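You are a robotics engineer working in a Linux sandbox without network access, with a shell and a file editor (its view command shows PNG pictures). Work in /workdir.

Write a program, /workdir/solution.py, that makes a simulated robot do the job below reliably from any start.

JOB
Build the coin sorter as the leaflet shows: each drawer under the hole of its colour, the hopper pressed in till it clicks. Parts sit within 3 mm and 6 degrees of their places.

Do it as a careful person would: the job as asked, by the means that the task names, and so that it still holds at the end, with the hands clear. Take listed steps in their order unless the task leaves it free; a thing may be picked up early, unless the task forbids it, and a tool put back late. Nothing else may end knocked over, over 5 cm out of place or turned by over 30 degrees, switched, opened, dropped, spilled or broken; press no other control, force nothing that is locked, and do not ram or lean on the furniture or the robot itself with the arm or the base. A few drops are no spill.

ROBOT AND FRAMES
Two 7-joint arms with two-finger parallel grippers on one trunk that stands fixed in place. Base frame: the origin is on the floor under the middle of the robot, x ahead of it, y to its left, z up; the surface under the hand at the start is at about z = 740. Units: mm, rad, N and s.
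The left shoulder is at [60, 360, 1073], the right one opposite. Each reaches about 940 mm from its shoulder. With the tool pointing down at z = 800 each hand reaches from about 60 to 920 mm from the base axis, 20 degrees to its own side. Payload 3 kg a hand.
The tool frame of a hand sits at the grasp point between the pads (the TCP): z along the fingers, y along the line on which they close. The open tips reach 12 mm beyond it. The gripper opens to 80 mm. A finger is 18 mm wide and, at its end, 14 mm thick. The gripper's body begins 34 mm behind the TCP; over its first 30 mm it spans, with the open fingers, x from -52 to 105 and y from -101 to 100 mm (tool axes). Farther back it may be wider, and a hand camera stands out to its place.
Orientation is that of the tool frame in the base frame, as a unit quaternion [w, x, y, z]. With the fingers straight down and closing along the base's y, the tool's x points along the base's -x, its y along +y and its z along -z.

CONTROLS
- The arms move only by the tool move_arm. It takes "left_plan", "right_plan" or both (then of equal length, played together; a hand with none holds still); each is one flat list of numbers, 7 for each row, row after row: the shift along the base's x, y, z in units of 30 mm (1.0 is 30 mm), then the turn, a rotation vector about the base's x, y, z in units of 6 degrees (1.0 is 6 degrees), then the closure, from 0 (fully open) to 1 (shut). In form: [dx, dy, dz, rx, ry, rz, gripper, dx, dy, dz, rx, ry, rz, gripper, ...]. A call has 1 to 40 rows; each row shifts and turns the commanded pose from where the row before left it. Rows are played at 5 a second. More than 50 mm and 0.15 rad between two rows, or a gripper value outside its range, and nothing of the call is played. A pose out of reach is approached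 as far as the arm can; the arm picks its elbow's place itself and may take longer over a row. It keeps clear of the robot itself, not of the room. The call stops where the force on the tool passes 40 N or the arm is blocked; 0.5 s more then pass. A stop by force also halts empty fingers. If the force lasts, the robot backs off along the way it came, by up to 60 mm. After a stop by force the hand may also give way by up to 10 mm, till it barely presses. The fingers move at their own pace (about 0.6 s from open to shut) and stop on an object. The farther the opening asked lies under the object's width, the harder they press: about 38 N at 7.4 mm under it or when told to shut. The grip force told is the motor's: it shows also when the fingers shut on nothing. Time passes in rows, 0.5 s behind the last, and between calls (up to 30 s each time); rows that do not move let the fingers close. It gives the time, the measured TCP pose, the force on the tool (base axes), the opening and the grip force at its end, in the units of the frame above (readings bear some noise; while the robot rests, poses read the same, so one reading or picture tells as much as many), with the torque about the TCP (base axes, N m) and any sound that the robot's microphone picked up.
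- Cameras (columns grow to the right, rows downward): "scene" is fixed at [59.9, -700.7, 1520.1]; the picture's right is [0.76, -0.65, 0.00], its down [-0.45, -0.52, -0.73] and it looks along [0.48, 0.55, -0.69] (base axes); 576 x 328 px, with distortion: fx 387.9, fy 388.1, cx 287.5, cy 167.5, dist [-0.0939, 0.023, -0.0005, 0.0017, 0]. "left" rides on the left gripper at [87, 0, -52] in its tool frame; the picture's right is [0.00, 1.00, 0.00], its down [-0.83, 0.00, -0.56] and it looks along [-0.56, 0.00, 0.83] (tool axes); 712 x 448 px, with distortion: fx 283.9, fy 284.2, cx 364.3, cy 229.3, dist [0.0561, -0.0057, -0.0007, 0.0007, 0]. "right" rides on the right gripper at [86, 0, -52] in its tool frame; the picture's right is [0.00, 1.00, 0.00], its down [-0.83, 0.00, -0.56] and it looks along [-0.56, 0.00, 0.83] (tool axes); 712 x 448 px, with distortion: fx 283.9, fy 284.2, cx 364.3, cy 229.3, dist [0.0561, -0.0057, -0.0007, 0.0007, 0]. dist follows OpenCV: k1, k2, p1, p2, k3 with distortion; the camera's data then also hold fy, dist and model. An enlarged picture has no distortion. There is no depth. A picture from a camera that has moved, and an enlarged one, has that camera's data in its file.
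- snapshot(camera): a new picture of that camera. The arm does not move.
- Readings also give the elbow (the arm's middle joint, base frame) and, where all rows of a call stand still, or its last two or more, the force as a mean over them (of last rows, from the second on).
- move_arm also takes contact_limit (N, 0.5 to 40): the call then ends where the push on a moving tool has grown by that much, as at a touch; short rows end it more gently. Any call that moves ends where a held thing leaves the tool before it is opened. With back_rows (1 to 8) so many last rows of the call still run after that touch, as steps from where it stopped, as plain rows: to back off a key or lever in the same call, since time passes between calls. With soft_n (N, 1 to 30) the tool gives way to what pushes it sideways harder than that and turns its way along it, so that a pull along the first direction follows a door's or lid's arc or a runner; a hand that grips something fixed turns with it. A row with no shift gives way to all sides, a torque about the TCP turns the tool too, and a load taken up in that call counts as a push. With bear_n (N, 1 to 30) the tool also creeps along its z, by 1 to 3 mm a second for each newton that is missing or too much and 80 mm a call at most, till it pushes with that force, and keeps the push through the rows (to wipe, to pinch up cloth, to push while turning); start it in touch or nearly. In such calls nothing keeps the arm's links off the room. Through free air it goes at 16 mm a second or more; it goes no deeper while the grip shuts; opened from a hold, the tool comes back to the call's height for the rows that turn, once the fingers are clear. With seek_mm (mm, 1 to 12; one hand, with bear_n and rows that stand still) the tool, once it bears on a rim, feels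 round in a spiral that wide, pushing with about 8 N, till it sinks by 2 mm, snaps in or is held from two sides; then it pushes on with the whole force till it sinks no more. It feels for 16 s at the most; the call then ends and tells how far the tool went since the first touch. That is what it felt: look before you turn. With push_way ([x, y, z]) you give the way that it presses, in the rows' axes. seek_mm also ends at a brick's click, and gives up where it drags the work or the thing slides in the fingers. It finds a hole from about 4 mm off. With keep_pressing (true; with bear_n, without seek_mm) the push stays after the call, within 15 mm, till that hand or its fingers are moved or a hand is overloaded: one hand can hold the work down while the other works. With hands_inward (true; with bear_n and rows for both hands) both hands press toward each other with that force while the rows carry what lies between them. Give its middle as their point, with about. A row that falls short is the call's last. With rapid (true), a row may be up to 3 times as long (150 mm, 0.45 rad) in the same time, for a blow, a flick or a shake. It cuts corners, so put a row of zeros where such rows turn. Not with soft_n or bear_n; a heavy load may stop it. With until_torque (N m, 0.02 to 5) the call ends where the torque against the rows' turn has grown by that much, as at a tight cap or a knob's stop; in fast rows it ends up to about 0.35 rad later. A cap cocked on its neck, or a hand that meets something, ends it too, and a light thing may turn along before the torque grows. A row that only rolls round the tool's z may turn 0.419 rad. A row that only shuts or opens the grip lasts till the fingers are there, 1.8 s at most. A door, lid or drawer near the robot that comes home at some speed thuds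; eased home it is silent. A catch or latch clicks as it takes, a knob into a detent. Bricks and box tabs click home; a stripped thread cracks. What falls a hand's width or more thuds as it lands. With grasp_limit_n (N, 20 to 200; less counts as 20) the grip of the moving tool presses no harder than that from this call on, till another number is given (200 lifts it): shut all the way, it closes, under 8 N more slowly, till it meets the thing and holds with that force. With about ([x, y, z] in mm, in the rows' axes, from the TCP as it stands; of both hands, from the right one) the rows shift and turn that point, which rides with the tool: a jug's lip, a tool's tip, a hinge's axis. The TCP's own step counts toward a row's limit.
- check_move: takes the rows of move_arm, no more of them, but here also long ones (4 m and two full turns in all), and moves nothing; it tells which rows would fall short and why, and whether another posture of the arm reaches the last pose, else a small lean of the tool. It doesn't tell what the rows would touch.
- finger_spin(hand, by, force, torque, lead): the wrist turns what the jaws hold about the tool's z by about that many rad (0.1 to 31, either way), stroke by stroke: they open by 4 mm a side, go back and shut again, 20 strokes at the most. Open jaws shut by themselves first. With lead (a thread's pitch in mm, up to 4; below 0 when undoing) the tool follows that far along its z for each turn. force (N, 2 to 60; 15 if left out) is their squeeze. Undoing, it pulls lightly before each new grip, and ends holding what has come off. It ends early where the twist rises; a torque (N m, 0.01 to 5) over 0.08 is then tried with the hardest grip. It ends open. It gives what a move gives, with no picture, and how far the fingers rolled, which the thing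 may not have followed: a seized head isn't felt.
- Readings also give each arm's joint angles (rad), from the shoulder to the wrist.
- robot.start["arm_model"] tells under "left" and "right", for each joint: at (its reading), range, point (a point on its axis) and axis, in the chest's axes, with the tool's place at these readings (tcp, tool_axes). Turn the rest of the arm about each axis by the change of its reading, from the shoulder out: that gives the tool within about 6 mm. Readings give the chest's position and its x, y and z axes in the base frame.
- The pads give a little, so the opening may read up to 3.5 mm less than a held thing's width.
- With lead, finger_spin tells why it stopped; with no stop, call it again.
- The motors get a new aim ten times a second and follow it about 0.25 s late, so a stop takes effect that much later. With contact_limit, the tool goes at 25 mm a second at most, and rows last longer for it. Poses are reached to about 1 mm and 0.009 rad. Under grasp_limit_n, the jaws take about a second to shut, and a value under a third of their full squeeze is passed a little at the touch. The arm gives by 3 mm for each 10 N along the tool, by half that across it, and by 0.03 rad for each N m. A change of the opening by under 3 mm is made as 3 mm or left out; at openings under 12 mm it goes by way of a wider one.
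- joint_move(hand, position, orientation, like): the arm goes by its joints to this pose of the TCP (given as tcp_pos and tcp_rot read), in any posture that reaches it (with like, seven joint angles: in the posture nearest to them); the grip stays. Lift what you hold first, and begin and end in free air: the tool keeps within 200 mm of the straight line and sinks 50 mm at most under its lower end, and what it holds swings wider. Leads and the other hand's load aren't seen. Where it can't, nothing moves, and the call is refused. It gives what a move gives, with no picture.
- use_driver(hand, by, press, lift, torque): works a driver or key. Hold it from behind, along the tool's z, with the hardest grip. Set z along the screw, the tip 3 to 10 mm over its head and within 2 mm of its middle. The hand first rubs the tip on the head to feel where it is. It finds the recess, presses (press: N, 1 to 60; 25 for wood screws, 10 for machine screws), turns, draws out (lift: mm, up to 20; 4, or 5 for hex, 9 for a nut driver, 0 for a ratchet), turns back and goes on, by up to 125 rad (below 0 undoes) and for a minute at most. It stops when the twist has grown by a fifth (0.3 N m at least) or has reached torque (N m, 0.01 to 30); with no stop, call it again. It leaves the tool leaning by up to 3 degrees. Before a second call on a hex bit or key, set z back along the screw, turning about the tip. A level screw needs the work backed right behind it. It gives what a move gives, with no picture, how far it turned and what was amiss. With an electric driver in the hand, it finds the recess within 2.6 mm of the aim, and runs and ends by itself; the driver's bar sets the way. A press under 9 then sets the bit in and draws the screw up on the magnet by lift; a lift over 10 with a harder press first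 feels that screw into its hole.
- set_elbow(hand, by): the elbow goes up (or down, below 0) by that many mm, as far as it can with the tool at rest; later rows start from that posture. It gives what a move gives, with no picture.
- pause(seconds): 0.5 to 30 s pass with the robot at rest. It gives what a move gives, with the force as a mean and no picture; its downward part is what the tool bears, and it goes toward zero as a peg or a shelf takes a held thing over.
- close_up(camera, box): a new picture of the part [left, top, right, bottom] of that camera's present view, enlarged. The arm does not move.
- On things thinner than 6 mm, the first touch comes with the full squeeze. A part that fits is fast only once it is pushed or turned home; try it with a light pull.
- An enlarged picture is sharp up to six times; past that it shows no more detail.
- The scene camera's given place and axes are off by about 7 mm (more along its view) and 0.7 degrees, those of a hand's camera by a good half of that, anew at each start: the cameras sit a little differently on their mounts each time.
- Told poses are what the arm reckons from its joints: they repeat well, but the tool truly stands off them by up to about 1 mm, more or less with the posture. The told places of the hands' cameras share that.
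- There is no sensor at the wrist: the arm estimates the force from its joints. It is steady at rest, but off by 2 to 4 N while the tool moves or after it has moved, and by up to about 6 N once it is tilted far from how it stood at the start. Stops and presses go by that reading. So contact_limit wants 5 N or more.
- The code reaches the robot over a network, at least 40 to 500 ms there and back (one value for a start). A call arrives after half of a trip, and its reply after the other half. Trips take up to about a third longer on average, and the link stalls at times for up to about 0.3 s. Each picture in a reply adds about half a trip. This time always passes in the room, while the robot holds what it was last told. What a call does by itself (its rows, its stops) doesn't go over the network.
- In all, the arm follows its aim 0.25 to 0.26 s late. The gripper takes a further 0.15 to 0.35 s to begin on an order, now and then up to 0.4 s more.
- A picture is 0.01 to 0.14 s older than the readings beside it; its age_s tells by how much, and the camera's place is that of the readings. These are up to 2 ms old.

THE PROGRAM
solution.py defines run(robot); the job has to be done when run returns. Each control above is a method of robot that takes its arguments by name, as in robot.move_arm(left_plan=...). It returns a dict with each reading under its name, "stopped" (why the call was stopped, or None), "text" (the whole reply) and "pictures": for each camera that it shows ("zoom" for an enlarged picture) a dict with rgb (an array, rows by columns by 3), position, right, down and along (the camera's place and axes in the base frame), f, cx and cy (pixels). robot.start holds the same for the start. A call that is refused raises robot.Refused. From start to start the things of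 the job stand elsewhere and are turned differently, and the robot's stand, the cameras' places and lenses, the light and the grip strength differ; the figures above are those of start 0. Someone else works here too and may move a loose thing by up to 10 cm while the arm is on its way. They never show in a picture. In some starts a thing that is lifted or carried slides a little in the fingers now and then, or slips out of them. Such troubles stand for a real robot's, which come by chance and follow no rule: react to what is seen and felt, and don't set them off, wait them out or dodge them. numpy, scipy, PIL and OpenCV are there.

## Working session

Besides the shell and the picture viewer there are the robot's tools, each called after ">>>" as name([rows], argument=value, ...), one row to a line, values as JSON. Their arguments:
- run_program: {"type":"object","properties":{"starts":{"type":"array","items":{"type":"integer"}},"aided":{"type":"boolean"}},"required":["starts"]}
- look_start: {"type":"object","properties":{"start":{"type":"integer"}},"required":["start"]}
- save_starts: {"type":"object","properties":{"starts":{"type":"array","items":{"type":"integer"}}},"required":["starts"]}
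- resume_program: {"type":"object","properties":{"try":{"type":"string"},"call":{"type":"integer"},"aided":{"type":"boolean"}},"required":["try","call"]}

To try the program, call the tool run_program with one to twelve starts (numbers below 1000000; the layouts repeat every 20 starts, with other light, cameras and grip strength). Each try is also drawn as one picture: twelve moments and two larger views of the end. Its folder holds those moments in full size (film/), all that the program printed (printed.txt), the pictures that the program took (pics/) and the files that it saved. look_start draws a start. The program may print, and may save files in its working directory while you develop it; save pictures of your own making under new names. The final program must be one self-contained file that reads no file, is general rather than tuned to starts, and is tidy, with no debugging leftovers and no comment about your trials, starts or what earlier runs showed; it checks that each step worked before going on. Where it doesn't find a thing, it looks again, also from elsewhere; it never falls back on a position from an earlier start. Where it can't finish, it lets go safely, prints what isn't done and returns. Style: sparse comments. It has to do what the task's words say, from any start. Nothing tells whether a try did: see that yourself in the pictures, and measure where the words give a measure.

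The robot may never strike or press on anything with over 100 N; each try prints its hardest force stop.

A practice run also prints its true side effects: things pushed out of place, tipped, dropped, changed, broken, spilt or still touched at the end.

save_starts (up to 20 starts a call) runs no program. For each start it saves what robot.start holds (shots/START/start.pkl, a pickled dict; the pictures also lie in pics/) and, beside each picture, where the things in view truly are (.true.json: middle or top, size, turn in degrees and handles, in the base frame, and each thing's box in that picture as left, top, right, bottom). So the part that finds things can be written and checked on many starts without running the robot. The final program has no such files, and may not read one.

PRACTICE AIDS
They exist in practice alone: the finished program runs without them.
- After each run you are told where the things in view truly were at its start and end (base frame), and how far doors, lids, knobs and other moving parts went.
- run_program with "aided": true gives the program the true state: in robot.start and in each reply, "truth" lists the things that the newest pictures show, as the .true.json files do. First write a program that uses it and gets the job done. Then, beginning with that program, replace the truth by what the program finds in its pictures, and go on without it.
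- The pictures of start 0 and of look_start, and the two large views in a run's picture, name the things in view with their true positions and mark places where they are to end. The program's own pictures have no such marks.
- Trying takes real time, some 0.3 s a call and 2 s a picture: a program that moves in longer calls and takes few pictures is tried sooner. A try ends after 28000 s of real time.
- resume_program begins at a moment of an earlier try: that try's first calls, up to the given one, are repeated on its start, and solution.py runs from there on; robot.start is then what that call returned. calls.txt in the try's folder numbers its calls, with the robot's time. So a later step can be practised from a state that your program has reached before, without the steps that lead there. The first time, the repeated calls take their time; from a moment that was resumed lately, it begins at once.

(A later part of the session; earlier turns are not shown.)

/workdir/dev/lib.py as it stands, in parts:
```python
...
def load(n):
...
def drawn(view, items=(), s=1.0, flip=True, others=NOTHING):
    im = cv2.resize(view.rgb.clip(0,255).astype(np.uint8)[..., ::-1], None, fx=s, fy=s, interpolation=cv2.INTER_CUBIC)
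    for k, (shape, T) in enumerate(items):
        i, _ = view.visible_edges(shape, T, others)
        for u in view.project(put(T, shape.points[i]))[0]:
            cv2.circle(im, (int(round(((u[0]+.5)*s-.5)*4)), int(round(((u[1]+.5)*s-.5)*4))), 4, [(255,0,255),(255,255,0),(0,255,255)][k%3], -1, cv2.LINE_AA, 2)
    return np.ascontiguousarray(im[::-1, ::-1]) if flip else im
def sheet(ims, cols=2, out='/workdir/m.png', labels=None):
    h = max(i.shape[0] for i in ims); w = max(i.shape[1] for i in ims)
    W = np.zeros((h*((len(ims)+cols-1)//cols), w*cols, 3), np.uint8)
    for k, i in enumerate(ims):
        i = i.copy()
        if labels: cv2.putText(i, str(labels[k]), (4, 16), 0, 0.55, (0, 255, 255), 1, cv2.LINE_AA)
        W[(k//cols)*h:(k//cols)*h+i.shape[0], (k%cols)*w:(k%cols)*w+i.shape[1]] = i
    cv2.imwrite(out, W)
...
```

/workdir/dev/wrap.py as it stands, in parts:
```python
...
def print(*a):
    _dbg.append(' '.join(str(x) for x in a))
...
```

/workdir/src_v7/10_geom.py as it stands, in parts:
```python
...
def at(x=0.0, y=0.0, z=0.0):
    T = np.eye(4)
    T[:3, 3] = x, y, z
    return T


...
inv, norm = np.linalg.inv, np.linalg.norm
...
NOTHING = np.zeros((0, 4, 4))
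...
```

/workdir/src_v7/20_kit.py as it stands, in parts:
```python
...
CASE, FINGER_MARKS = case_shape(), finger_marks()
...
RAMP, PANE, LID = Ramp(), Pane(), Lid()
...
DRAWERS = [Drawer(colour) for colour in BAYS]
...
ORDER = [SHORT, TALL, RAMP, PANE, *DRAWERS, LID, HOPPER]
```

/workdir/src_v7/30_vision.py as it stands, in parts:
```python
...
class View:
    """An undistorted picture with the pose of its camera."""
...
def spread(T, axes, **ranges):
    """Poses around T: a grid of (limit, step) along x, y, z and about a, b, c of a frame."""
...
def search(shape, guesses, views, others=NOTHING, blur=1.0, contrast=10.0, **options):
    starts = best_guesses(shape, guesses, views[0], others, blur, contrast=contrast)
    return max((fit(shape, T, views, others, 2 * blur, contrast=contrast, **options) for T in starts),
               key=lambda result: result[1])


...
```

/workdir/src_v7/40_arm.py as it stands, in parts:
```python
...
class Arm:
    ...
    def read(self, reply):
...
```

>>> run_program(starts=[320,321,325,326,327,329,332,333,335,337])

```text
start 320: the program ran to its end; ended at 873 s after 608 calls; force stops 0; side effects: none; picture: runs/045_start320/film.png
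truly, at the start (base frame, mm): tall divider middle [643.0, 16.0, 792.0], turned -90.0 degrees; short divider middle [558.0, 16.0, 784.0], turned -90.0 degrees; coin ramp middle [459.0, 195.0, 760.0], turned 169.0 degrees; front pane middle [663.0, -411.0, 786.0], turned -90.0 degrees; yellow coin drawer middle [489.0, -46.0, 761.0], turned 65.0 degrees; red coin drawer middle [462.0, -151.0, 761.0], turned -105.0 degrees; green coin drawer middle [383.0, -268.0, 761.0], turned -45.0 degrees; sorter lid middle [554.0, -411.0, 782.0], turned -90.0 degrees; coin hopper middle [405.0, -400.0, 762.0], turned 157.0 degrees; sorter case middle [597.0, -149.0, 806.0], turned -90.0 degrees; sorter kit board middle [538.0, -149.0, 753.0], turned -90.0 degrees
truly, at the end (base frame, mm): tall divider middle [610.0, -119.0, 791.0], turned 0.0 degrees; short divider middle [610.0, -179.0, 783.0], turned 0.0 degrees; coin ramp middle [610.0, -151.0, 825.0], turned -90.0 degrees; front pane middle [581.0, -148.0, 826.0], turned -90.0 degrees; yellow coin drawer middle [599.0, -148.0, 771.0], turned -90.0 degrees; red coin drawer middle [600.0, -209.0, 771.0], turned -90.0 degrees; green coin drawer middle [600.0, -89.0, 771.0], turned -90.0 degrees; sorter lid middle [609.0, -149.0, 890.0], turned -90.0 degrees; coin hopper middle [611.0, -89.0, 880.0], turned 157.0 degrees

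start 321: the program ran to its end; ended at 677 s after 526 calls; force stops 0; side effects: none; picture: runs/045_start321/film.png
truly, at the start (base frame, mm): tall divider middle [793.0, 116.0, 792.0], turned -90.0 degrees; short divider middle [708.0, 116.0, 784.0], turned -90.0 degrees; coin ramp middle [594.0, 147.0, 762.0], turned -16.0 degrees; front pane middle [813.0, -311.0, 786.0], turned -90.0 degrees; yellow coin drawer middle [604.0, 39.0, 761.0], turned -16.0 degrees; red coin drawer middle [585.0, -49.0, 761.0], turned -90.0 degrees; green coin drawer middle [585.0, -129.0, 761.0], turned -90.0 degrees; sorter lid middle [704.0, -311.0, 782.0], turned -90.0 degrees; coin hopper middle [560.0, -204.0, 762.0], turned -180.0 degrees; sorter kit board middle [688.0, -49.0, 753.0], turned -90.0 degrees; sorter case middle [747.0, -49.0, 806.0], turned -90.0 degrees
truly, at the end (base frame, mm): tall divider middle [760.0, -19.0, 791.0], turned 0.0 degrees; short divider middle [760.0, -78.0, 783.0], turned 0.0 degrees; coin ramp middle [760.0, -51.0, 825.0], turned -90.0 degrees; front pane middle [732.0, -50.0, 826.0], turned -90.0 degrees; yellow coin drawer middle [749.0, -49.0, 771.0], turned -90.0 degrees; red coin drawer middle [749.0, -108.0, 771.0], turned -90.0 degrees; green coin drawer middle [749.0, 11.0, 771.0], turned -90.0 degrees; sorter lid middle [759.0, -49.0, 890.0], turned -90.0 degrees; coin hopper middle [761.0, 11.0, 880.0], turned 175.0 degrees

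start 325: the program ran to its end; ended at 789 s after 587 calls; force stops 0; side effects: none; picture: runs/045_start325/film.png
truly, at the start (base frame, mm): tall divider middle [593.0, 66.0, 792.0], turned -90.0 degrees; short divider middle [508.0, 66.0, 784.0], turned -90.0 degrees; coin ramp middle [342.0, 157.0, 754.0], turned 80.0 degrees; front pane middle [613.0, -361.0, 786.0], turned -90.0 degrees; yellow coin drawer middle [440.0, -9.0, 761.0], turned 111.0 degrees; red coin drawer middle [384.0, -99.0, 761.0], turned -90.0 degrees; green coin drawer middle [369.0, -182.0, 761.0], turned -174.0 degrees; sorter lid middle [503.0, -361.0, 782.0], turned -90.0 degrees; coin hopper middle [358.0, -275.0, 762.0], turned 78.0 degrees; sorter case middle [547.0, -99.0, 806.0], turned -90.0 degrees; sorter leaflet middle [778.0, -33.0, 873.0], turned -87.0 degrees; sorter kit board middle [488.0, -99.0, 753.0], turned -90.0 degrees
truly, at the end (base frame, mm): tall divider middle [560.0, -70.0, 791.0], turned 0.0 degrees; short divider middle [560.0, -129.0, 783.0], turned 0.0 degrees; coin ramp middle [561.0, -101.0, 825.0], turned -90.0 degrees; front pane middle [531.0, -100.0, 826.0], turned -90.0 degrees; yellow coin drawer middle [550.0, -99.0, 771.0], turned -90.0 degrees; red coin drawer middle [549.0, -158.0, 771.0], turned -90.0 degrees; green coin drawer middle [549.0, -41.0, 771.0], turned -90.0 degrees; sorter lid middle [558.0, -100.0, 890.0], turned -90.0 degrees; coin hopper middle [560.0, -40.0, 880.0], turned 71.0 degrees

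start 326: the program ran to its end; ended at 684 s after 528 calls; force stops 0; side effects: none; picture: runs/045_start326/film.png
truly, at the start (base frame, mm): tall divider middle [793.0, 66.0, 792.0], turned -90.0 degrees; short divider middle [708.0, 66.0, 784.0], turned -90.0 degrees; coin ramp middle [665.0, 150.0, 760.0], turned 93.0 degrees; front pane middle [813.0, -361.0, 786.0], turned -90.0 degrees; yellow coin drawer middle [585.0, -19.0, 761.0], turned -90.0 degrees; red coin drawer middle [585.0, -99.0, 761.0], turned -90.0 degrees; green coin drawer middle [585.0, -179.0, 761.0], turned -90.0 degrees; sorter lid middle [751.0, -382.0, 780.0], turned 80.0 degrees; coin hopper middle [542.0, -307.0, 762.0], turned 48.0 degrees; sorter kit board middle [688.0, -99.0, 753.0], turned -90.0 degrees; sorter case middle [747.0, -99.0, 806.0], turned -90.0 degrees
truly, at the end (base frame, mm): tall divider middle [761.0, -68.0, 791.0], turned 0.0 degrees; short divider middle [761.0, -128.0, 783.0], turned 0.0 degrees; coin ramp middle [761.0, -100.0, 825.0], turned -90.0 degrees; front pane middle [731.0, -97.0, 826.0], turned -90.0 degrees; yellow coin drawer middle [750.0, -99.0, 771.0], turned -90.0 degrees; red coin drawer middle [751.0, -157.0, 771.0], turned -90.0 degrees; green coin drawer middle [750.0, -39.0, 771.0], turned -89.0 degrees; sorter lid middle [759.0, -98.0, 890.0], turned -90.0 degrees; coin hopper middle [760.0, -38.0, 880.0], turned 48.0 degrees

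start 327: the program ran to its end; ended at 1474 s after 986 calls; force stops 0; side effects: none; picture: runs/045_start327/film.png
truly, at the start (base frame, mm): tall divider middle [793.0, 16.0, 792.0], turned -90.0 degrees; short divider middle [708.0, 16.0, 784.0], turned -90.0 degrees; coin ramp middle [585.0, 95.0, 760.0], turned -34.0 degrees; front pane middle [813.0, -411.0, 786.0], turned -90.0 degrees; yellow coin drawer middle [640.0, -64.0, 761.0], turned 24.0 degrees; red coin drawer middle [585.0, -149.0, 761.0], turned -90.0 degrees; green coin drawer middle [562.0, -233.0, 761.0], turned -55.0 degrees; sorter lid middle [585.0, -444.0, 776.0], turned 9.0 degrees; coin hopper middle [553.0, -347.0, 762.0], turned 8.0 degrees; sorter case middle [747.0, -149.0, 806.0], turned -90.0 degrees; sorter kit board middle [688.0, -149.0, 753.0], turned -90.0 degrees
truly, at the end (base frame, mm): tall divider middle [760.0, -119.0, 791.0], turned 0.0 degrees; short divider middle [760.0, -179.0, 783.0], turned 0.0 degrees; coin ramp middle [760.0, -151.0, 825.0], turned -90.0 degrees; front pane middle [731.0, -149.0, 826.0], turned -90.0 degrees; yellow coin drawer middle [750.0, -150.0, 771.0], turned -90.0 degrees; red coin drawer middle [749.0, -208.0, 771.0], turned -90.0 degrees; green coin drawer middle [750.0, -90.0, 771.0], turned -90.0 degrees; sorter lid middle [759.0, -149.0, 890.0], turned -90.0 degrees; coin hopper middle [760.0, -89.0, 880.0], turned 0.0 degrees

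start 329: the program ran to its end; ended at 877 s after 633 calls; force stops 0; side effects: none; picture: runs/045_start329/film.png
truly, at the start (base frame, mm): tall divider middle [593.0, 116.0, 792.0], turned -90.0 degrees; short divider middle [508.0, 116.0, 784.0], turned -90.0 degrees; coin ramp middle [448.0, 248.0, 759.0], turned 5.0 degrees; front pane middle [613.0, -311.0, 786.0], turned -90.0 degrees; yellow coin drawer middle [413.0, 76.0, 761.0], turned -74.0 degrees; red coin drawer middle [417.0, -26.0, 761.0], turned 176.0 degrees; green coin drawer middle [371.0, -141.0, 761.0], turned 75.0 degrees; sorter lid middle [520.0, -289.0, 782.0], turned 89.0 degrees; coin hopper middle [390.0, -246.0, 762.0], turned -119.0 degrees; sorter case middle [547.0, -49.0, 806.0], turned -90.0 degrees; sorter leaflet middle [827.0, -67.0, 873.0], turned -81.0 degrees; sorter kit board middle [488.0, -49.0, 753.0], turned -90.0 degrees
truly, at the end (base frame, mm): tall divider middle [560.0, -19.0, 791.0], turned 0.0 degrees; short divider middle [560.0, -78.0, 783.0], turned 0.0 degrees; coin ramp middle [561.0, -50.0, 825.0], turned -90.0 degrees; front pane middle [531.0, -48.0, 826.0], turned -90.0 degrees; yellow coin drawer middle [548.0, -48.0, 771.0], turned -90.0 degrees; red coin drawer middle [551.0, -108.0, 771.0], turned -90.0 degrees; green coin drawer middle [549.0, 11.0, 771.0], turned -90.0 degrees; sorter lid middle [558.0, -48.0, 890.0], turned -90.0 degrees; coin hopper middle [560.0, 12.0, 880.0], turned -120.0 degrees

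start 332: the program ran to its end; ended at 761 s after 540 calls; force stops 0; side effects: none; picture: runs/045_start332/film.png
truly, at the start (base frame, mm): tall divider middle [593.0, 66.0, 792.0], turned -90.0 degrees; short divider middle [508.0, 66.0, 784.0], turned -90.0 degrees; coin ramp middle [398.0, 193.0, 762.0], turned -141.0 degrees; front pane middle [613.0, -361.0, 786.0], turned -90.0 degrees; yellow coin drawer middle [423.0, -14.0, 761.0], turned -167.0 degrees; red coin drawer middle [411.0, -104.0, 761.0], turned -78.0 degrees; green coin drawer middle [438.0, -192.0, 761.0], turned -11.0 degrees; sorter lid middle [503.0, -361.0, 782.0], turned -90.0 degrees; coin hopper middle [404.0, -352.0, 762.0], turned -92.0 degrees; sorter case middle [547.0, -99.0, 806.0], turned -90.0 degrees; sorter kit board middle [488.0, -99.0, 753.0], turned -90.0 degrees; sorter leaflet middle [804.0, -208.0, 873.0], turned -92.0 degrees
truly, at the end (base frame, mm): tall divider middle [560.0, -69.0, 791.0], turned 0.0 degrees; short divider middle [560.0, -128.0, 783.0], turned 0.0 degrees; coin ramp middle [560.0, -101.0, 825.0], turned -90.0 degrees; front pane middle [531.0, -99.0, 826.0], turned -90.0 degrees; yellow coin drawer middle [549.0, -99.0, 771.0], turned -90.0 degrees; red coin drawer middle [550.0, -157.0, 771.0], turned -90.0 degrees; green coin drawer middle [549.0, -39.0, 771.0], turned -90.0 degrees; sorter lid middle [559.0, -98.0, 890.0], turned -90.0 degrees; coin hopper middle [560.0, -38.0, 880.0], turned -101.0 degrees

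start 333: the program ran to its end; ended at 839 s after 605 calls; force stops 0; side effects: none; picture: runs/045_start333/film.png
truly, at the start (base frame, mm): tall divider middle [693.0, 16.0, 792.0], turned -90.0 degrees; short divider middle [608.0, 16.0, 784.0], turned -90.0 degrees; coin ramp middle [545.0, 204.0, 760.0], turned -98.0 degrees; front pane middle [713.0, -411.0, 786.0], turned -90.0 degrees; yellow coin drawer middle [491.0, -23.0, 761.0], turned -96.0 degrees; red coin drawer middle [485.0, -149.0, 761.0], turned -90.0 degrees; green coin drawer middle [464.0, -245.0, 761.0], turned -166.0 degrees; sorter lid middle [593.0, -396.0, 782.0], turned 87.0 degrees; coin hopper middle [469.0, -426.0, 762.0], turned -72.0 degrees; sorter case middle [647.0, -149.0, 806.0], turned -90.0 degrees; sorter kit board middle [588.0, -149.0, 753.0], turned -90.0 degrees
truly, at the end (base frame, mm): tall divider middle [660.0, -118.0, 791.0], turned -180.0 degrees; short divider middle [661.0, -178.0, 783.0], turned 0.0 degrees; coin ramp middle [660.0, -150.0, 825.0], turned -90.0 degrees; front pane middle [631.0, -148.0, 826.0], turned -90.0 degrees; yellow coin drawer middle [649.0, -149.0, 771.0], turned -90.0 degrees; red coin drawer middle [651.0, -208.0, 771.0], turned -90.0 degrees; green coin drawer middle [650.0, -89.0, 771.0], turned -89.0 degrees; sorter lid middle [658.0, -149.0, 890.0], turned -90.0 degrees; coin hopper middle [660.0, -89.0, 880.0], turned -75.0 degrees

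start 335: the program ran to its end; ended at 783 s after 565 calls; force stops 0; side effects: none; picture: runs/045_start335/film.png
truly, at the start (base frame, mm): tall divider middle [693.0, 16.0, 792.0], turned -90.0 degrees; short divider middle [608.0, 16.0, 784.0], turned -90.0 degrees; coin ramp middle [483.0, 193.0, 760.0], turned -4.0 degrees; front pane middle [713.0, -411.0, 786.0], turned -90.0 degrees; yellow coin drawer middle [540.0, -45.0, 761.0], turned -17.0 degrees; red coin drawer middle [485.0, -149.0, 761.0], turned -90.0 degrees; green coin drawer middle [536.0, -236.0, 761.0], turned -81.0 degrees; sorter lid middle [604.0, -411.0, 782.0], turned -90.0 degrees; coin hopper middle [528.0, -368.0, 762.0], turned 85.0 degrees; sorter case middle [647.0, -149.0, 806.0], turned -90.0 degrees; sorter kit board middle [588.0, -149.0, 753.0], turned -90.0 degrees
truly, at the end (base frame, mm): tall divider middle [660.0, -119.0, 791.0], turned 0.0 degrees; short divider middle [660.0, -178.0, 783.0], turned 0.0 degrees; coin ramp middle [660.0, -151.0, 825.0], turned -90.0 degrees; front pane middle [631.0, -148.0, 826.0], turned -90.0 degrees; yellow coin drawer middle [650.0, -148.0, 771.0], turned -90.0 degrees; red coin drawer middle [650.0, -208.0, 771.0], turned -90.0 degrees; green coin drawer middle [649.0, -89.0, 771.0], turned -90.0 degrees; sorter lid middle [659.0, -148.0, 890.0], turned -90.0 degrees; coin hopper middle [660.0, -88.0, 880.0], turned 91.0 degrees

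start 337: the program ran to its end; ended at 866 s after 533 calls; force stops 0; side effects: none; picture: runs/045_start337/film.png
truly, at the start (base frame, mm): tall divider middle [793.0, 66.0, 792.0], turned -90.0 degrees; short divider middle [708.0, 66.0, 784.0], turned -90.0 degrees; coin ramp middle [602.0, 177.0, 754.0], turned 2.0 degrees; front pane middle [813.0, -361.0, 786.0], turned -90.0 degrees; yellow coin drawer middle [627.0, 20.0, 761.0], turned 171.0 degrees; red coin drawer middle [584.0, -99.0, 761.0], turned -90.0 degrees; green coin drawer middle [527.0, -300.0, 760.0], turned 92.0 degrees; sorter lid middle [704.0, -361.0, 782.0], turned -90.0 degrees; coin hopper middle [617.0, -375.0, 762.0], turned -159.0 degrees; sorter kit board middle [688.0, -99.0, 753.0], turned -90.0 degrees; sorter case middle [747.0, -99.0, 806.0], turned -90.0 degrees
truly, at the end (base frame, mm): tall divider middle [760.0, -69.0, 791.0], turned 0.0 degrees; short divider middle [760.0, -128.0, 783.0], turned 0.0 degrees; coin ramp middle [760.0, -101.0, 825.0], turned -90.0 degrees; front pane middle [731.0, -99.0, 826.0], turned -90.0 degrees; yellow coin drawer middle [750.0, -98.0, 771.0], turned -90.0 degrees; red coin drawer middle [750.0, -158.0, 771.0], turned -90.0 degrees; green coin drawer middle [750.0, -39.0, 771.0], turned -90.0 degrees; sorter lid middle [758.0, -98.0, 890.0], turned -90.0 degrees; coin hopper middle [760.0, -38.0, 880.0], turned -151.0 degrees
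```

```bash
cd /workdir; ls runs/045_start329 | head; ls runs/045_start329/film | head -30; for d in runs/045_*; do echo "$d: $(cat $d/printed.txt | head -3)"; done; tail -5 runs/045_start329/calls.txt | cut -c1-250; cmp solution.py dev/final_v7.py && echo same
```

```text
calls.txt
film
film.png
pics
printed.txt
solution.py
00_0s.png
01_41s.png
02_66s.png
03_101s.png
04_151s.png
05_216s.png
06_269s.png
07_380s.png
08_530s.png
09_691s.png
10_768s.png
11_877s.png
runs/045_start320: 
runs/045_start321: 
runs/045_start325: 
runs/045_start326: 
runs/045_start327: 
runs/045_start329: 
runs/045_start332: 
runs/045_start333: 
runs/045_start335: 
runs/045_start337: 
627 870.2 s move_arm
628 872.6 s joint_move
629 873.7 s pause
630 873.9 s close_up
631 877.1 s move_arm
same
```

View /workdir/runs/045_start329/film.png

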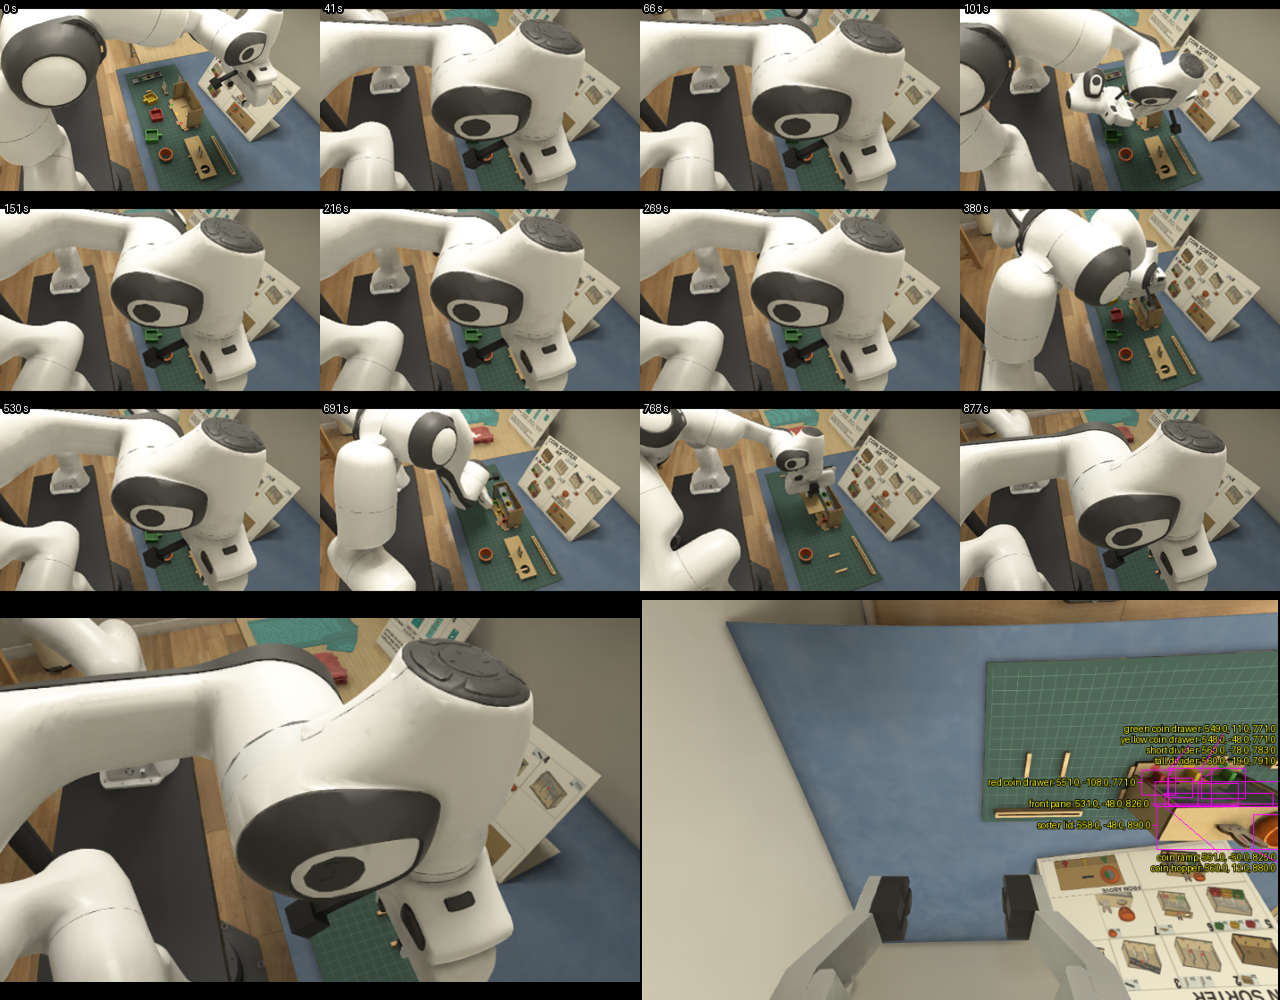

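```bash
cd /workdir; ls runs/045_start329/pics | wc -l; ls runs/045_start329/pics | tail -6; cat runs/045_start329/pics/$(ls runs/045_start329/pics | grep json | tail -1); echo; python3 - <<'E'
import json,glob
for f in sorted(glob.glob('/workdir/shots/0/pics/*.true.json'))[:3]:
    d=json.load(open(f)); print(f,d.keys())
    for t in d['things'][:20]:
        if 'drawer' in t['name'] or 'case' in t['name']: print(t)
    for k in d:
        if k!='things': print(k,d[k])
E
ls start0/pics; cat dev/t3.py | head -80
```

```text
256
652_zoom.json
652_zoom.png
659_zoom.json
659_zoom.png
685_zoom.json
685_zoom.png
{"position": [375.7, -117.5, 980.8], "right": [-0.3734, 0.9277, -0.0051], "down": [0.6161, 0.2521, 0.7461], "along": [0.6935, 0.2755, -0.6658], "f": 447.6, "cx": 374.9, "cy": 226.9, "age_s": 0.046}
/workdir/shots/0/pics/000_left.true.json dict_keys(['time_s', 'things'])
{'name': 'yellow coin drawer', 'centre': [489.0, -46.0, 761.0], 'size': [53.0, 71.0, 28.0], 'yaw': 65.0, 'tilt': 0, 'foot_top_z': [747.0, 775.0], 'box': [256, 141, 309, 200]}
{'name': 'red coin drawer', 'centre': [462.0, -151.0, 761.0], 'size': [53.0, 71.0, 28.0], 'yaw': -105.0, 'tilt': 0, 'foot_top_z': [747.0, 775.0], 'box': [168, 125, 225, 188]}
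{'name': 'green coin drawer', 'centre': [383.0, -268.0, 761.0], 'size': [53.0, 71.0, 28.0], 'yaw': -45.0, 'tilt': 0, 'foot_top_z': [747.0, 775.0], 'box': [12, 47, 119, 127]}
{'name': 'sorter case', 'centre': [597.0, -149.0, 806.0], 'size': [186.0, 90.0, 118.0], 'yaw': -90.0, 'tilt': 0, 'foot_top_z': [747.0, 865.0], 'box': [111, 209, 293, 310]}
time_s 0.0
/workdir/shots/0/pics/000_right.true.json dict_keys(['time_s', 'things'])
{'name': 'yellow coin drawer', 'centre': [489.0, -46.0, 761.0], 'size': [53.0, 71.0, 28.0], 'yaw': 65.0, 'tilt': 0, 'foot_top_z': [747.0, 775.0], 'box': [608, 8, 708, 91]}
{'name': 'red coin drawer', 'centre': [462.0, -151.0, 761.0], 'size': [53.0, 71.0, 28.0], 'yaw': -105.0, 'tilt': 0, 'foot_top_z': [747.0, 775.0], 'box': [524, -8, 610, 75]}
{'name': 'green coin drawer', 'centre': [383.0, -268.0, 761.0], 'size': [53.0, 71.0, 28.0], 'yaw': -45.0, 'tilt': 0, 'foot_top_z': [747.0, 775.0]}
{'name': 'sorter case', 'centre': [597.0, -149.0, 806.0], 'size': [186.0, 90.0, 118.0], 'yaw': -90.0, 'tilt': 0, 'foot_top_z': [747.0, 865.0], 'box': [454, 109, 672, 213]}
time_s 0.0
/workdir/shots/0/pics/000_scene.true.json dict_keys(['time_s', 'things'])
{'name': 'yellow coin drawer', 'centre': [489.0, -46.0, 761.0], 'size': [53.0, 71.0, 28.0], 'yaw': 65.0, 'tilt': 0, 'foot_top_z': [747.0, 775.0], 'box': [230, 166, 257, 189]}
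{'name': 'red coin drawer', 'centre': [462.0, -151.0, 761.0], 'size': [53.0, 71.0, 28.0], 'yaw': -105.0, 'tilt': 0, 'foot_top_z': [747.0, 775.0], 'box': [246, 189, 276, 216]}
{'name': 'green coin drawer', 'centre': [383.0, -268.0, 761.0], 'size': [53.0, 71.0, 28.0], 'yaw': -45.0, 'tilt': 0, 'foot_top_z': [747.0, 775.0], 'box': [253, 231, 277, 262]}
{'name': 'sorter case', 'centre': [597.0, -149.0, 806.0], 'size': [186.0, 90.0, 118.0], 'yaw': -90.0, 'tilt': 0, 'foot_top_z': [747.0, 865.0], 'box': [264, 126, 336, 209]}
time_s 0.0
000_left.json
000_left.png
000_right.json
000_right.png
000_scene.json
000_scene.png
def run(robot):
    global CELL
    rng = np.random.default_rng(int(robot.start['pictures']['scene']['rgb'].sum()))
    order = ORDER
    PATH.clear(); INJECT.clear(); INJECT.update({name: rng.uniform(*span) for name, span in globals().get('DROPS', {}).items()})
    try:
        c = CELL = restored(robot, Builder)
        for part in order[len(c.seated):globals().get('UPTO', 9)]:
            part = c.next_drawer() if part in DRAWERS else part
            c.install(part); checkpoint(c, part.name)
        c.park(c.left); c.park(c.right); print(_t(c.left), 'DONE')
    except Exception:
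        print(traceback.format_exc()[-900:]); _say(traceback.format_exc()[-200:])
        for a in (c.left, c.right): a.held = None; a.look()
    finally:
        save_log()
```

```bash
cd /workdir; cat > dev/depth.py <<'E'
exec(open('/workdir/dev/lib.py').read())
import json
from PIL import Image
def zoom(f):
    d=json.load(open(f[:-3]+'json')); d['rgb']=np.array(Image.open(f).convert('RGB')); return View(d)
def zooms(run): return sorted(glob.glob(run+'/pics/*_zoom.png'),key=lambda f:int(f.split('/')[-1].split('_')[0]))
def depth(v,parts=ORDER,case=None):
    if case is None: case=at(*(v.eye+250*v.axes[:,2]-(0,0,55)))
    hid=lambda C,*w: np.vstack([NOTHING]+[C@p.seat@p.boxes for p in parts if p is not PANE and p not in w])
    C,s=search(CASE,spread(case,case,x=(12,1.5),y=(12,1.5),z=(4,2)),[v],hid(case),2.0,slack=(9,9,3,.6,.6,.6))
    out=[];items=[(CASE,C)]
    for p in DRAWERS:
        if p not in parts: continue
        o=np.vstack([C@CASE.boxes,hid(C,p)])
        T,sc=search(p,spread(C@p.seat,C,x=(4,.5),y=(1.5,.5)),[v],o,0.7,slack=(5,2,.02,.02,.02,1),axes=C)
        out.append((p.name[:3],round(float((inv(C)@T)[0,3]-p.seat[0,3]),2),round(float(sc),2))); items.append((p,T))
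    return s,out,items
if __name__=='__main__':
    ims=[]
    for run in sys.argv[1:]:
        v=zoom(zooms(run)[-1]); s,out,items=depth(v); print(run[-12:],round(s,2),out); ims.append(drawn(v,[],1.0))
    sheet(ims[-4:],2)
E
python3 dev/depth.py runs/041_* runs/044_* runs/045_start32{0,1,5,6} runs/045_start33{2,3,5,7} runs/045_start32{7,9}
```

```text
041_start201 0.91 [('gre', 0.37, 0.65), ('yel', 0.14, 0.77), ('red', 0.32, 0.71)]
041_start203 0.93 [('gre', 0.71, 0.63), ('yel', 0.48, 0.78), ('red', 0.67, 0.69)]
041_start205 0.89 [('gre', -0.79, 0.61), ('yel', -0.35, 0.69), ('red', 0.4, 0.78)]
041_start209 0.92 [('gre', 0.51, 0.68), ('yel', 0.37, 0.82), ('red', 0.6, 0.83)]
041_start213 0.84 [('gre', 0.7, 0.64), ('yel', 0.54, 0.78), ('red', 0.69, 0.73)]
044_start300 0.91 [('gre', 0.76, 0.55), ('yel', -0.36, 0.68), ('red', 0.79, 0.69)]
044_start304 0.96 [('gre', 0.57, 0.68), ('yel', -0.06, 0.77), ('red', 0.64, 0.75)]
044_start306 0.88 [('gre', 0.58, 0.64), ('yel', 0.42, 0.76), ('red', 0.67, 0.68)]
044_start310 0.92 [('gre', 0.59, 0.66), ('yel', 0.18, 0.72), ('red', 0.56, 0.72)]
044_start314 0.89 [('gre', 0.43, 0.64), ('yel', 0.36, 0.77), ('red', 0.49, 0.76)]
044_start317 0.92 [('gre', 0.47, 0.63), ('yel', 0.44, 0.75), ('red', 0.26, 0.69)]
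045_start320 0.8 [('gre', 0.67, 0.48), ('yel', -1.48, 0.71), ('red', 0.89, 0.61)]
045_start321 0.83 [('gre', -1.8, 0.63), ('yel', -1.29, 0.75), ('red', -1.85, 0.71)]
045_start325 0.87 [('gre', -1.69, 0.61), ('yel', -0.15, 0.71), ('red', -1.21, 0.61)]
045_start326 0.68 [('gre', 0.52, 0.51), ('yel', -0.53, 0.75), ('red', 0.6, 0.75)]
045_start332 0.93 [('gre', -0.39, 0.57), ('yel', -1.57, 0.78), ('red', -0.53, 0.73)]
045_start333 0.93 [('gre', 0.39, 0.54), ('yel', -1.18, 0.72), ('red', 0.6, 0.78)]
045_start335 0.85 [('gre', 0.08, 0.43), ('yel', -0.49, 0.65), ('red', 0.48, 0.59)]
045_start337 0.87 [('gre', -0.61, 0.49), ('yel', -0.73, 0.72), ('red', -0.13, 0.59)]
045_start327 0.88 [('gre', 0.01, 0.55), ('yel', -0.73, 0.77), ('red', -0.72, 0.65)]
045_start329 0.84 [('gre', 0.68, 0.47), ('yel', -2.06, 0.75), ('red', 0.65, 0.74)]
```

View /workdir/m.png

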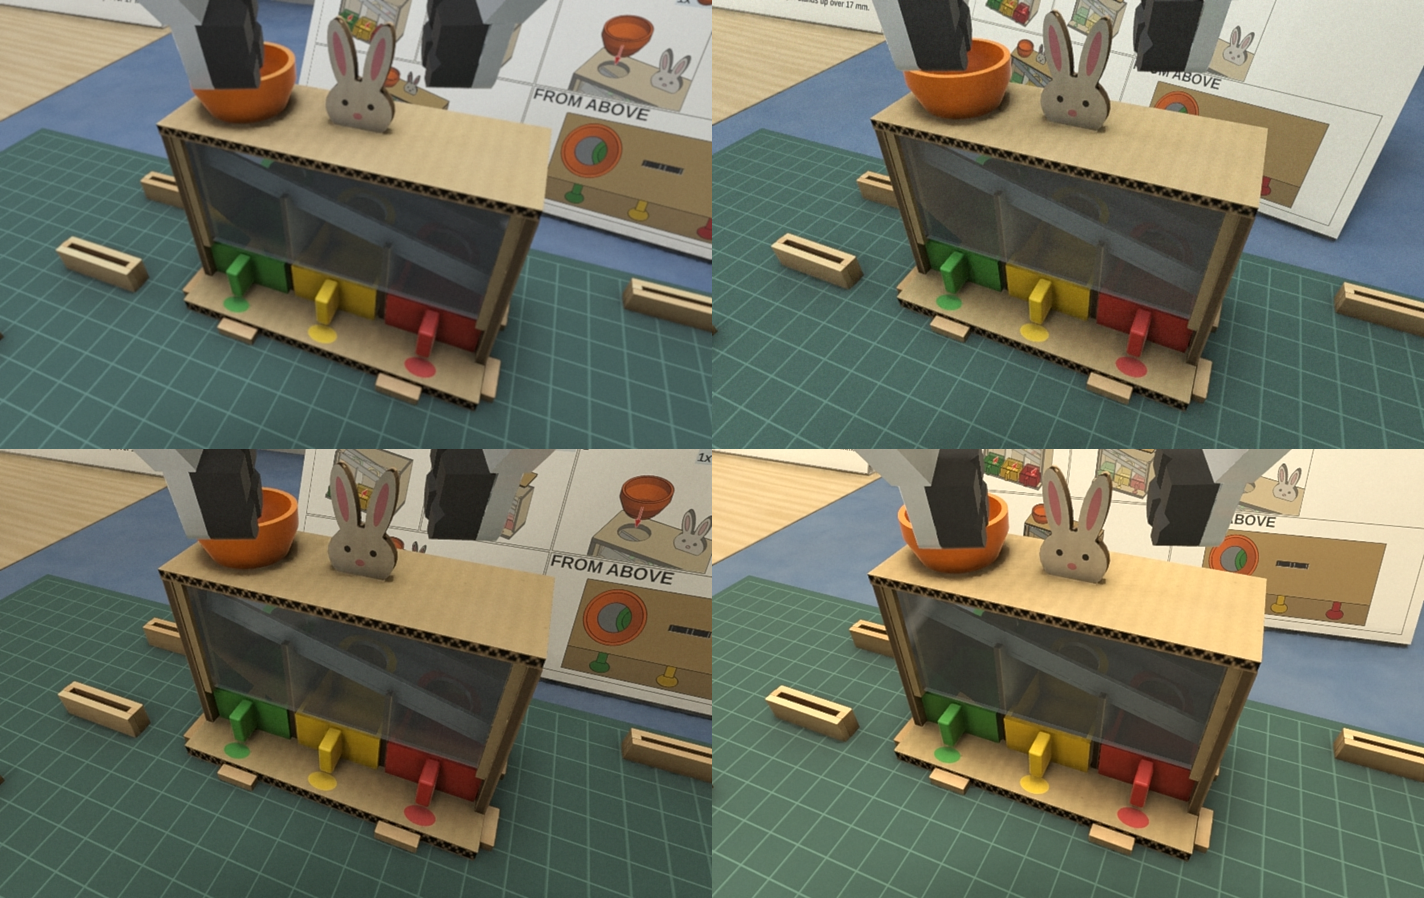

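```bash
cd /workdir; cat > /tmp/z.py <<'E'
exec(open('/workdir/dev/depth.py').read().split("if __name__")[0])
import json
for run,cx,cy in (('runs/045_start329',547,-49),('runs/045_start321',747,-49),('runs/044_start304',647,-99),('runs/044_start306',747,-99)):
    print(run); ims=[]
    for f in zooms(run):
        d=json.load(open(f[:-3]+'json')); p=np.array(d['position'])-(cx,cy,757.3)
        if -12<p[0]<25 and abs(p[1])<75 and 115<p[2]<145: 
            print('  ',f.split('/')[-1],p,d['along']); ims.append(drawn(zoom(f),[],0.9))
    if '329' in run: sheet(ims[:4],2)
E
python3 /tmp/z.py; grep -n "def _t\|def checkpoint\|def restored" -A12 dev/*.py | head -80
```

```text
runs/045_start329
   400_zoom.png [  9.6   1.7 116. ] [0.0017, 0.0009, -1.0]
   462_zoom.png [ 12.4 -58.  115.5] [0.0045, -0.0009, -1.0]
   540_zoom.png [ 11.4  58.8 116. ] [-0.0076, 0.0021, -1.0]
runs/045_start321
   382_zoom.png [  8.5  60.  117.5] [0.0046, 0.0013, -1.0]
   445_zoom.png [  9.4 -59.1 116.3] [0.0014, 0.0009, -1.0]
runs/044_start304
   337_zoom.png [ 10.3  61.5 115.7] [-0.0021, 0.0019, -1.0]
   388_zoom.png [  9.7 -59.4 116. ] [0.0074, 0.0039, -1.0]
   464_zoom.png [ 11.6  -2.3 116. ] [-0.0044, -0.001, -1.0]
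runs/044_start306
   442_zoom.png [  8.1   0.3 116.8] [0.0183, -0.0011, -0.9998]
   488_zoom.png [  9.6  59.1 115.7] [0.0035, 0.0032, -1.0]
dev/wrap.py:28:def _traced(cls, name, after):
dev/wrap.py-29-    f = getattr(cls, name)
dev/wrap.py-30-    def g(self, *a, **k):
dev/wrap.py-31-        out = f(self, *a, **k); after(self, out, *a, **k); return out
dev/wrap.py-32-    setattr(cls, name, g)
dev/wrap.py:33:def _t(arm): return 't%.0f' % arm.reply['time']
dev/wrap.py-34-_traced(Finder, 'find_hold', lambda s, out, arm, w, d: print(_t(arm), ' gauge', arm.held.name, len(w), 'off', np.r_[delta(arm.held.seat, inv(s.case) @ arm.held_pose())].round(1), 'dr', delta(arm.pose, arm.drift @ arm.pose)[0].round(1), 'hold', six(arm.hold @ arm.grasp.pose).round(1)[[0, 2, 4]], 'sc', round(out, 2), 'v', len(LOG['views']) - 1))
dev/wrap.py-35-_traced(Builder, 'inspect', lambda s, out, arm, part: print(_t(arm), 'INSPECT', part.name, out, round(LOG['fits'][-1]['score'], 2), np.r_[delta(part.seat, inv(s.case) @ LOG['fits'][-1]['T'])].round(1), 'v', len(LOG['views']) - 1))
dev/wrap.py-36-_traced(Handler, 'lay_down', lambda s, out, arm, T: print(_t(arm), 'LAID', six(inv(s.case) @ T).round(0)))
dev/wrap.py-37-_traced(Finder, 'recheck', lambda s, out, arm, part, r: print(_t(arm), ' recheck', part.name, out, round(max(f['score'] for f in LOG['fits'][-3:]), 2), 'v', len(LOG['views']) - 1))
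dev/wrap.py-38-_traced(Handler, 'grip', lambda s, out, arm, part, p: print(_t(arm), 'grip', part.name, arm.name, out, arm.width, six(p.grasp.pose @ inv(DOWN)).round(0), p.away[:3, 3].round(0), '' if p.out is None else p.out[:3, 3].round(0), 'snug' * bool(p.snug)))
dev/wrap.py-39-_traced(Finder, 'locate', lambda s, out, part: print('located', part.name, six(inv(s.case) @ s.poses[part]).round(1), round(max(f['score'] for f in LOG['fits'][-3:]), 2), 'v', len(LOG['views']) - 1))
dev/wrap.py-40-_read = Arm.read
dev/wrap.py-41-def _dev_read(self, reply):
dev/wrap.py-42-    snd = {k: v for k, v in reply.items() if 'sound' in k or 'hear' in k}
dev/wrap.py-43-    if reply['stopped'] or snd:
dev/wrap.py-44-        print('t%.0f' % reply['time'], '  !', self.name, str(reply['stopped'])[:110], snd or '', np.array(reply[self.name + '_ft_force']), np.array(reply[self.name + '_tcp_pos']))
dev/wrap.py-45-    return _read(self, reply)
--
dev/wrap.py:57:def checkpoint(c, tag):
dev/wrap.py-58-    c.left.rest()
dev/wrap.py-59-    st = c.robot.start
dev/wrap.py-60-    LOG.setdefault('cp', {})[tag] = dict(time=c.left.reply['time'], case=c.case, poses={p.name: T for p, T in c.poses.items()}, seated=[p.name for p in c.seated],
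dev/wrap.py-61-        arms={a.name: (a.mount, a.gain) for a in (c.left, c.right)}, model=st['arm_model'],
dev/wrap.py-62-        pics={k: dict(v, rgb=np.zeros((448, 712, 0))) for k, v in st['pictures'].items()})
dev/wrap.py:63:def restored(robot, cls):
dev/wrap.py-64-    if 'CP' not in globals():
dev/wrap.py-65-        c = cls(robot); c.prepare(); checkpoint(c, 'prepared'); return c
dev/wrap.py-66-    robot.start = {**robot.start, 'arm_model': CP['model'], 'pictures': CP['pics']}
dev/wrap.py-67-    c = cls(robot); P = {p.name: p for p in (TALL, SHORT, PANE, *LOOSE)}
dev/wrap.py-68-    c.case, c.poses, c.seated = CP['case'], {P[k]: T for k, T in CP['poses'].items()}, [P[k] for k in CP['seated']]
dev/wrap.py-69-    for a in (c.left, c.right): a.mount, a.gain = CP['arms'][a.name]
dev/wrap.py-70-    return c
dev/wrap.py-71-HOPPER.landmark.name = 'landmark'
dev/wrap.py-72-_fh = Finder.find_hold
dev/wrap.py-73-def _dev_fh(self, arm, views, doubt):
dev/wrap.py-74-    h = arm.hold; out = _fh(self, arm, views, doubt)
dev/wrap.py-75-    if not near(h @ arm.grasp.pose, arm.hold @ arm.grasp.pose, 2.5, 2): print(_t(arm), 'SLID', arm.held.name, six(arm.hold @ inv(h)).round(1)[[0, 2, 4]], round(out, 2), 'v', len(LOG['views']) - 1)
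```

View /workdir/m.png

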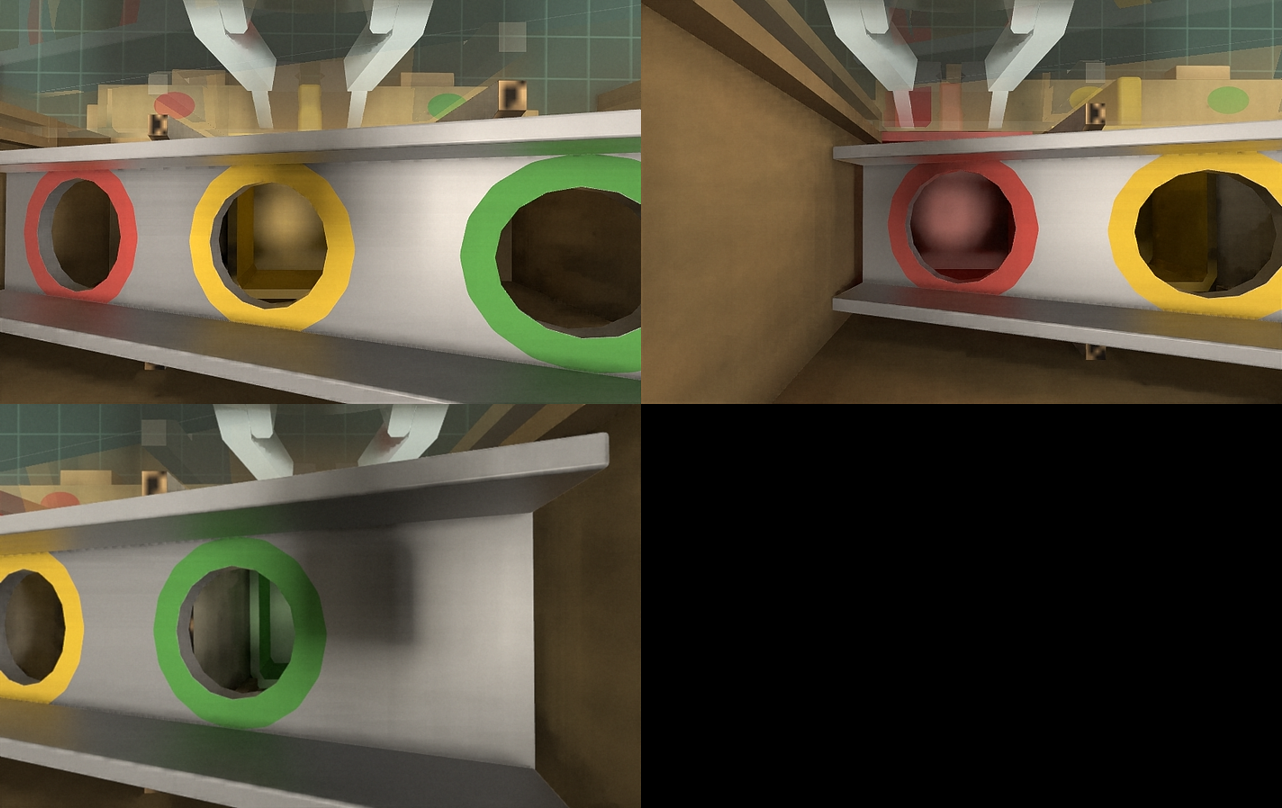

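```bash
cd /workdir; for d in runs/041_*; do echo $d; grep -E "gauge .* drawer|INSPECT .* drawer|!" $d/dbg.txt | grep -B2 "INSPECT .* drawer" | grep -v "^--" | cut -c1-170; done; cat res; cat mk
```

```text
runs/041_start201
t218   ! left stopped in row 28 (left hand): the force on the tool changed by as much as was asked; the commanded pose now l  [ 2.2  2.9 -1.6] [738.9 -19.3 819.4]
t420  gauge yellow drawer 1 off [-65.8   0.2  22.9  -0.3  -0.1   0.2] dr [ 0.2 -0.1  0.6] hold [-0.5  0.2  0.2] sc 0.99 v 59
t446 INSPECT yellow drawer True 0.84 [ 0.5 -0.3 -0.2 -0.3 -0.3 -0.4] v 61
t489  gauge green drawer 1 off [-66.3   0.   22.6  -0.    0.2  -0.2] dr [-0.5 -0.2 -0.1] hold [-0.1 -0.4 -0.4] sc 0.98 v 67
t514 INSPECT green drawer True 0.71 [ 0.4  0.3  0.1  0.  -0.2  0.1] v 69
t550  gauge red drawer 1 off [-65.5   0.1  22.    0.    0.5  -0.1] dr [-0.2 -0.2  0.5] hold [ 0.7 -0.2 -0.4] sc 0.99 v 75
t575 INSPECT red drawer True 0.79 [ 0.6  0.3  0.   0.2 -0.2  0.2] v 77
runs/041_start203
t402   ! right stopped in row 36 (right hand): the force on the tool changed by as much as was asked; the commanded pose now   [1.9 1.  0.9] [681.6 -49.9 854.3]
t475  gauge green drawer 1 off [-66.    0.5  22.8   0.2  -0.1  -0.3] dr [0.5 0.5 1.1] hold [-0.  -0.1 -0.3] sc 0.99 v 59
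t504 INSPECT green drawer True 0.7 [ 0.3  0.8  0.3 -0.1 -0.1 -0.3] v 61
t607  gauge red drawer 1 off [-67.4  -0.1  23.7   0.2   0.2   0.2] dr [-1.1 -0.4  1.2] hold [-0.  -0.1 -0.5] sc 0.86 v 73
t618   ! right stopped in row 10 (right hand): the force on the tool changed by as much as was asked; the commanded pose now   [-0.2  0.6  2.2] [ 622.3 -108.1  779.9]
t637 INSPECT red drawer True 0.74 [ 0.5 -0.5  0.  -0.2 -0.3 -0.3] v 75
t696  gauge yellow drawer 1 off [-65.8  -0.2  22.8  -0.3   0.3  -0.2] dr [-0.2  0.1  0.7] hold [ 0.3 -0.1 -0.2] sc 0.99 v 81
t725 INSPECT yellow drawer True 0.82 [ 0.3 -0.4  0.1 -0.4 -0.3 -0.4] v 83
runs/041_start205
t369  gauge red drawer 1 off [-65.3  -0.5  23.7   0.1   0.1   0.4] dr [ 0.3 -0.8  1.4] hold [ 0.9 -0.  -0.2] sc 0.99 v 59
t375   ! right stopped in row 10 (right hand): the force on the tool changed by as much as was asked; the commanded pose now   [ 1.4  0.9 -0.3] [ 451.8 -157.2  780.2]
t394 INSPECT red drawer True 0.8 [ 0.5  0.2 -0.1  0.1 -0.1  0.1] v 61
t437  gauge yellow drawer 1 off [-125.2  240.3   39.7   -0.     0.2    0.4] dr [0. 0. 0.] hold [0.3 0.6 0.2] sc 0.94 v 67
t471  gauge yellow drawer 1 off [-65.8  -0.4  23.1  -0.    0.2  -0. ] dr [-0.1 -0.   0.8] hold [ 0.3 -0.6 -0.7] sc 0.99 v 73
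t494 INSPECT yellow drawer True 0.83 [-0.7 -1.6 -0.1 -0.6 -0.4 -0.6] v 75
t532  gauge green drawer 1 off [-66.2   0.1  23.1   0.1  -0.5   0.3] dr [-0.2 -0.7  0.7] hold [-0.2  0.2  0.3] sc 0.99 v 81
t556 INSPECT green drawer True 0.82 [ 0.4 -0.  -0.3  0.2 -0.1 -0.3] v 83
runs/041_start209
t478  gauge red drawer 1 off [-147.7  299.6   40.9   -0.    -0.6    0. ] dr [0. 0. 0.] hold [-0.1  0.5 -0.1] sc 0.96 v 65
t525  gauge yellow drawer 1 off [-66.1   0.7  22.5   0.4   0.7  -0.3] dr [0.5 0.3 0.6] hold [ 0.2 -0.2 -0.8] sc 0.95 v 71
t551 INSPECT yellow drawer True 0.81 [-0.3 -1.1  0.2 -0.5 -0.4 -0.3] v 73
t617  gauge red drawer 1 off [-65.6   0.4  23.2  -0.2   0.5  -0.2] dr [0.4 0.1 1.4] hold [ 0.3 -0.  -0.6] sc 0.95 v 84
t644 INSPECT red drawer True 0.81 [ 0.6 -0.1  0.1 -0.3 -0.4 -0.3] v 86
t744  gauge green drawer 1 off [-66.   -0.1  22.7   0.2   0.1   0.1] dr [-0.5 -0.5  0.5] hold [-0.7  0.  -0.5] sc 0.97 v 98
t751   ! left stopped in row 10 (left hand): the force on the tool changed by as much as was asked; the commanded pose now l  [-1.8  2.4 -1. ] [455.7   9.2 781.7]
t771 INSPECT green drawer True 0.82 [ 0.5  0.   0.1 -0.3 -0.1 -0.4] v 100
runs/041_start213
t389  gauge yellow drawer 1 off [-66.2   0.5  22.7  -0.2  -0.1  -0.2] dr [-0.   0.5  0.6] hold [ 0.5 -0.1 -0.6] sc 0.99 v 59
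t414 INSPECT yellow drawer True 0.79 [-1.  -0.8 -0.5 -0.5 -0.4 -0.5] v 61
t451  gauge red drawer 1 off [-66.1   0.5  23.   -0.1   0.3   0.1] dr [-0.4  0.4  1.2] hold [-0.1 -0.1 -0.5] sc 0.99 v 67
t475 INSPECT red drawer True 0.79 [ 0.3 -0.6  0.5  0.  -0.3  0.3] v 69
t510  gauge green drawer 1 off [-66.1  -0.   22.4  -0.1   0.4  -0.1] dr [-0.5  0.3 -0.1] hold [ 0.1 -0.5 -0.4] sc 0.98 v 75
t534 INSPECT green drawer True 0.72 [ 0.4 -0.   0.   0.1 -0.1  0.2] v 77
#!/usr/bin/env python3
import sys, pickle, base64, subprocess
run, tag, script = sys.argv[1:4]
cp = pickle.load(open(f'/workdir/runs/{run}/log.pkl', 'rb'))['cp'][tag]
calls = [l.split() for l in open(f'/workdir/runs/{run}/calls.txt')]
n = min(calls, key=lambda c: abs(float(c[1]) - cp['time']))
open('/tmp/cp.py', 'w').write(f"import base64\nCP = pickle.loads(base64.b64decode({base64.b64encode(pickle.dumps(cp))!r}))\n")
subprocess.run(['/workdir/mk', '/tmp/cp.py', script]); print(run, n)
#!/bin/bash
cd /workdir; cat src/*.py dev/wrap.py "$@" > solution.py; python3 -c "import runpy; runpy.run_path('solution.py')"
```

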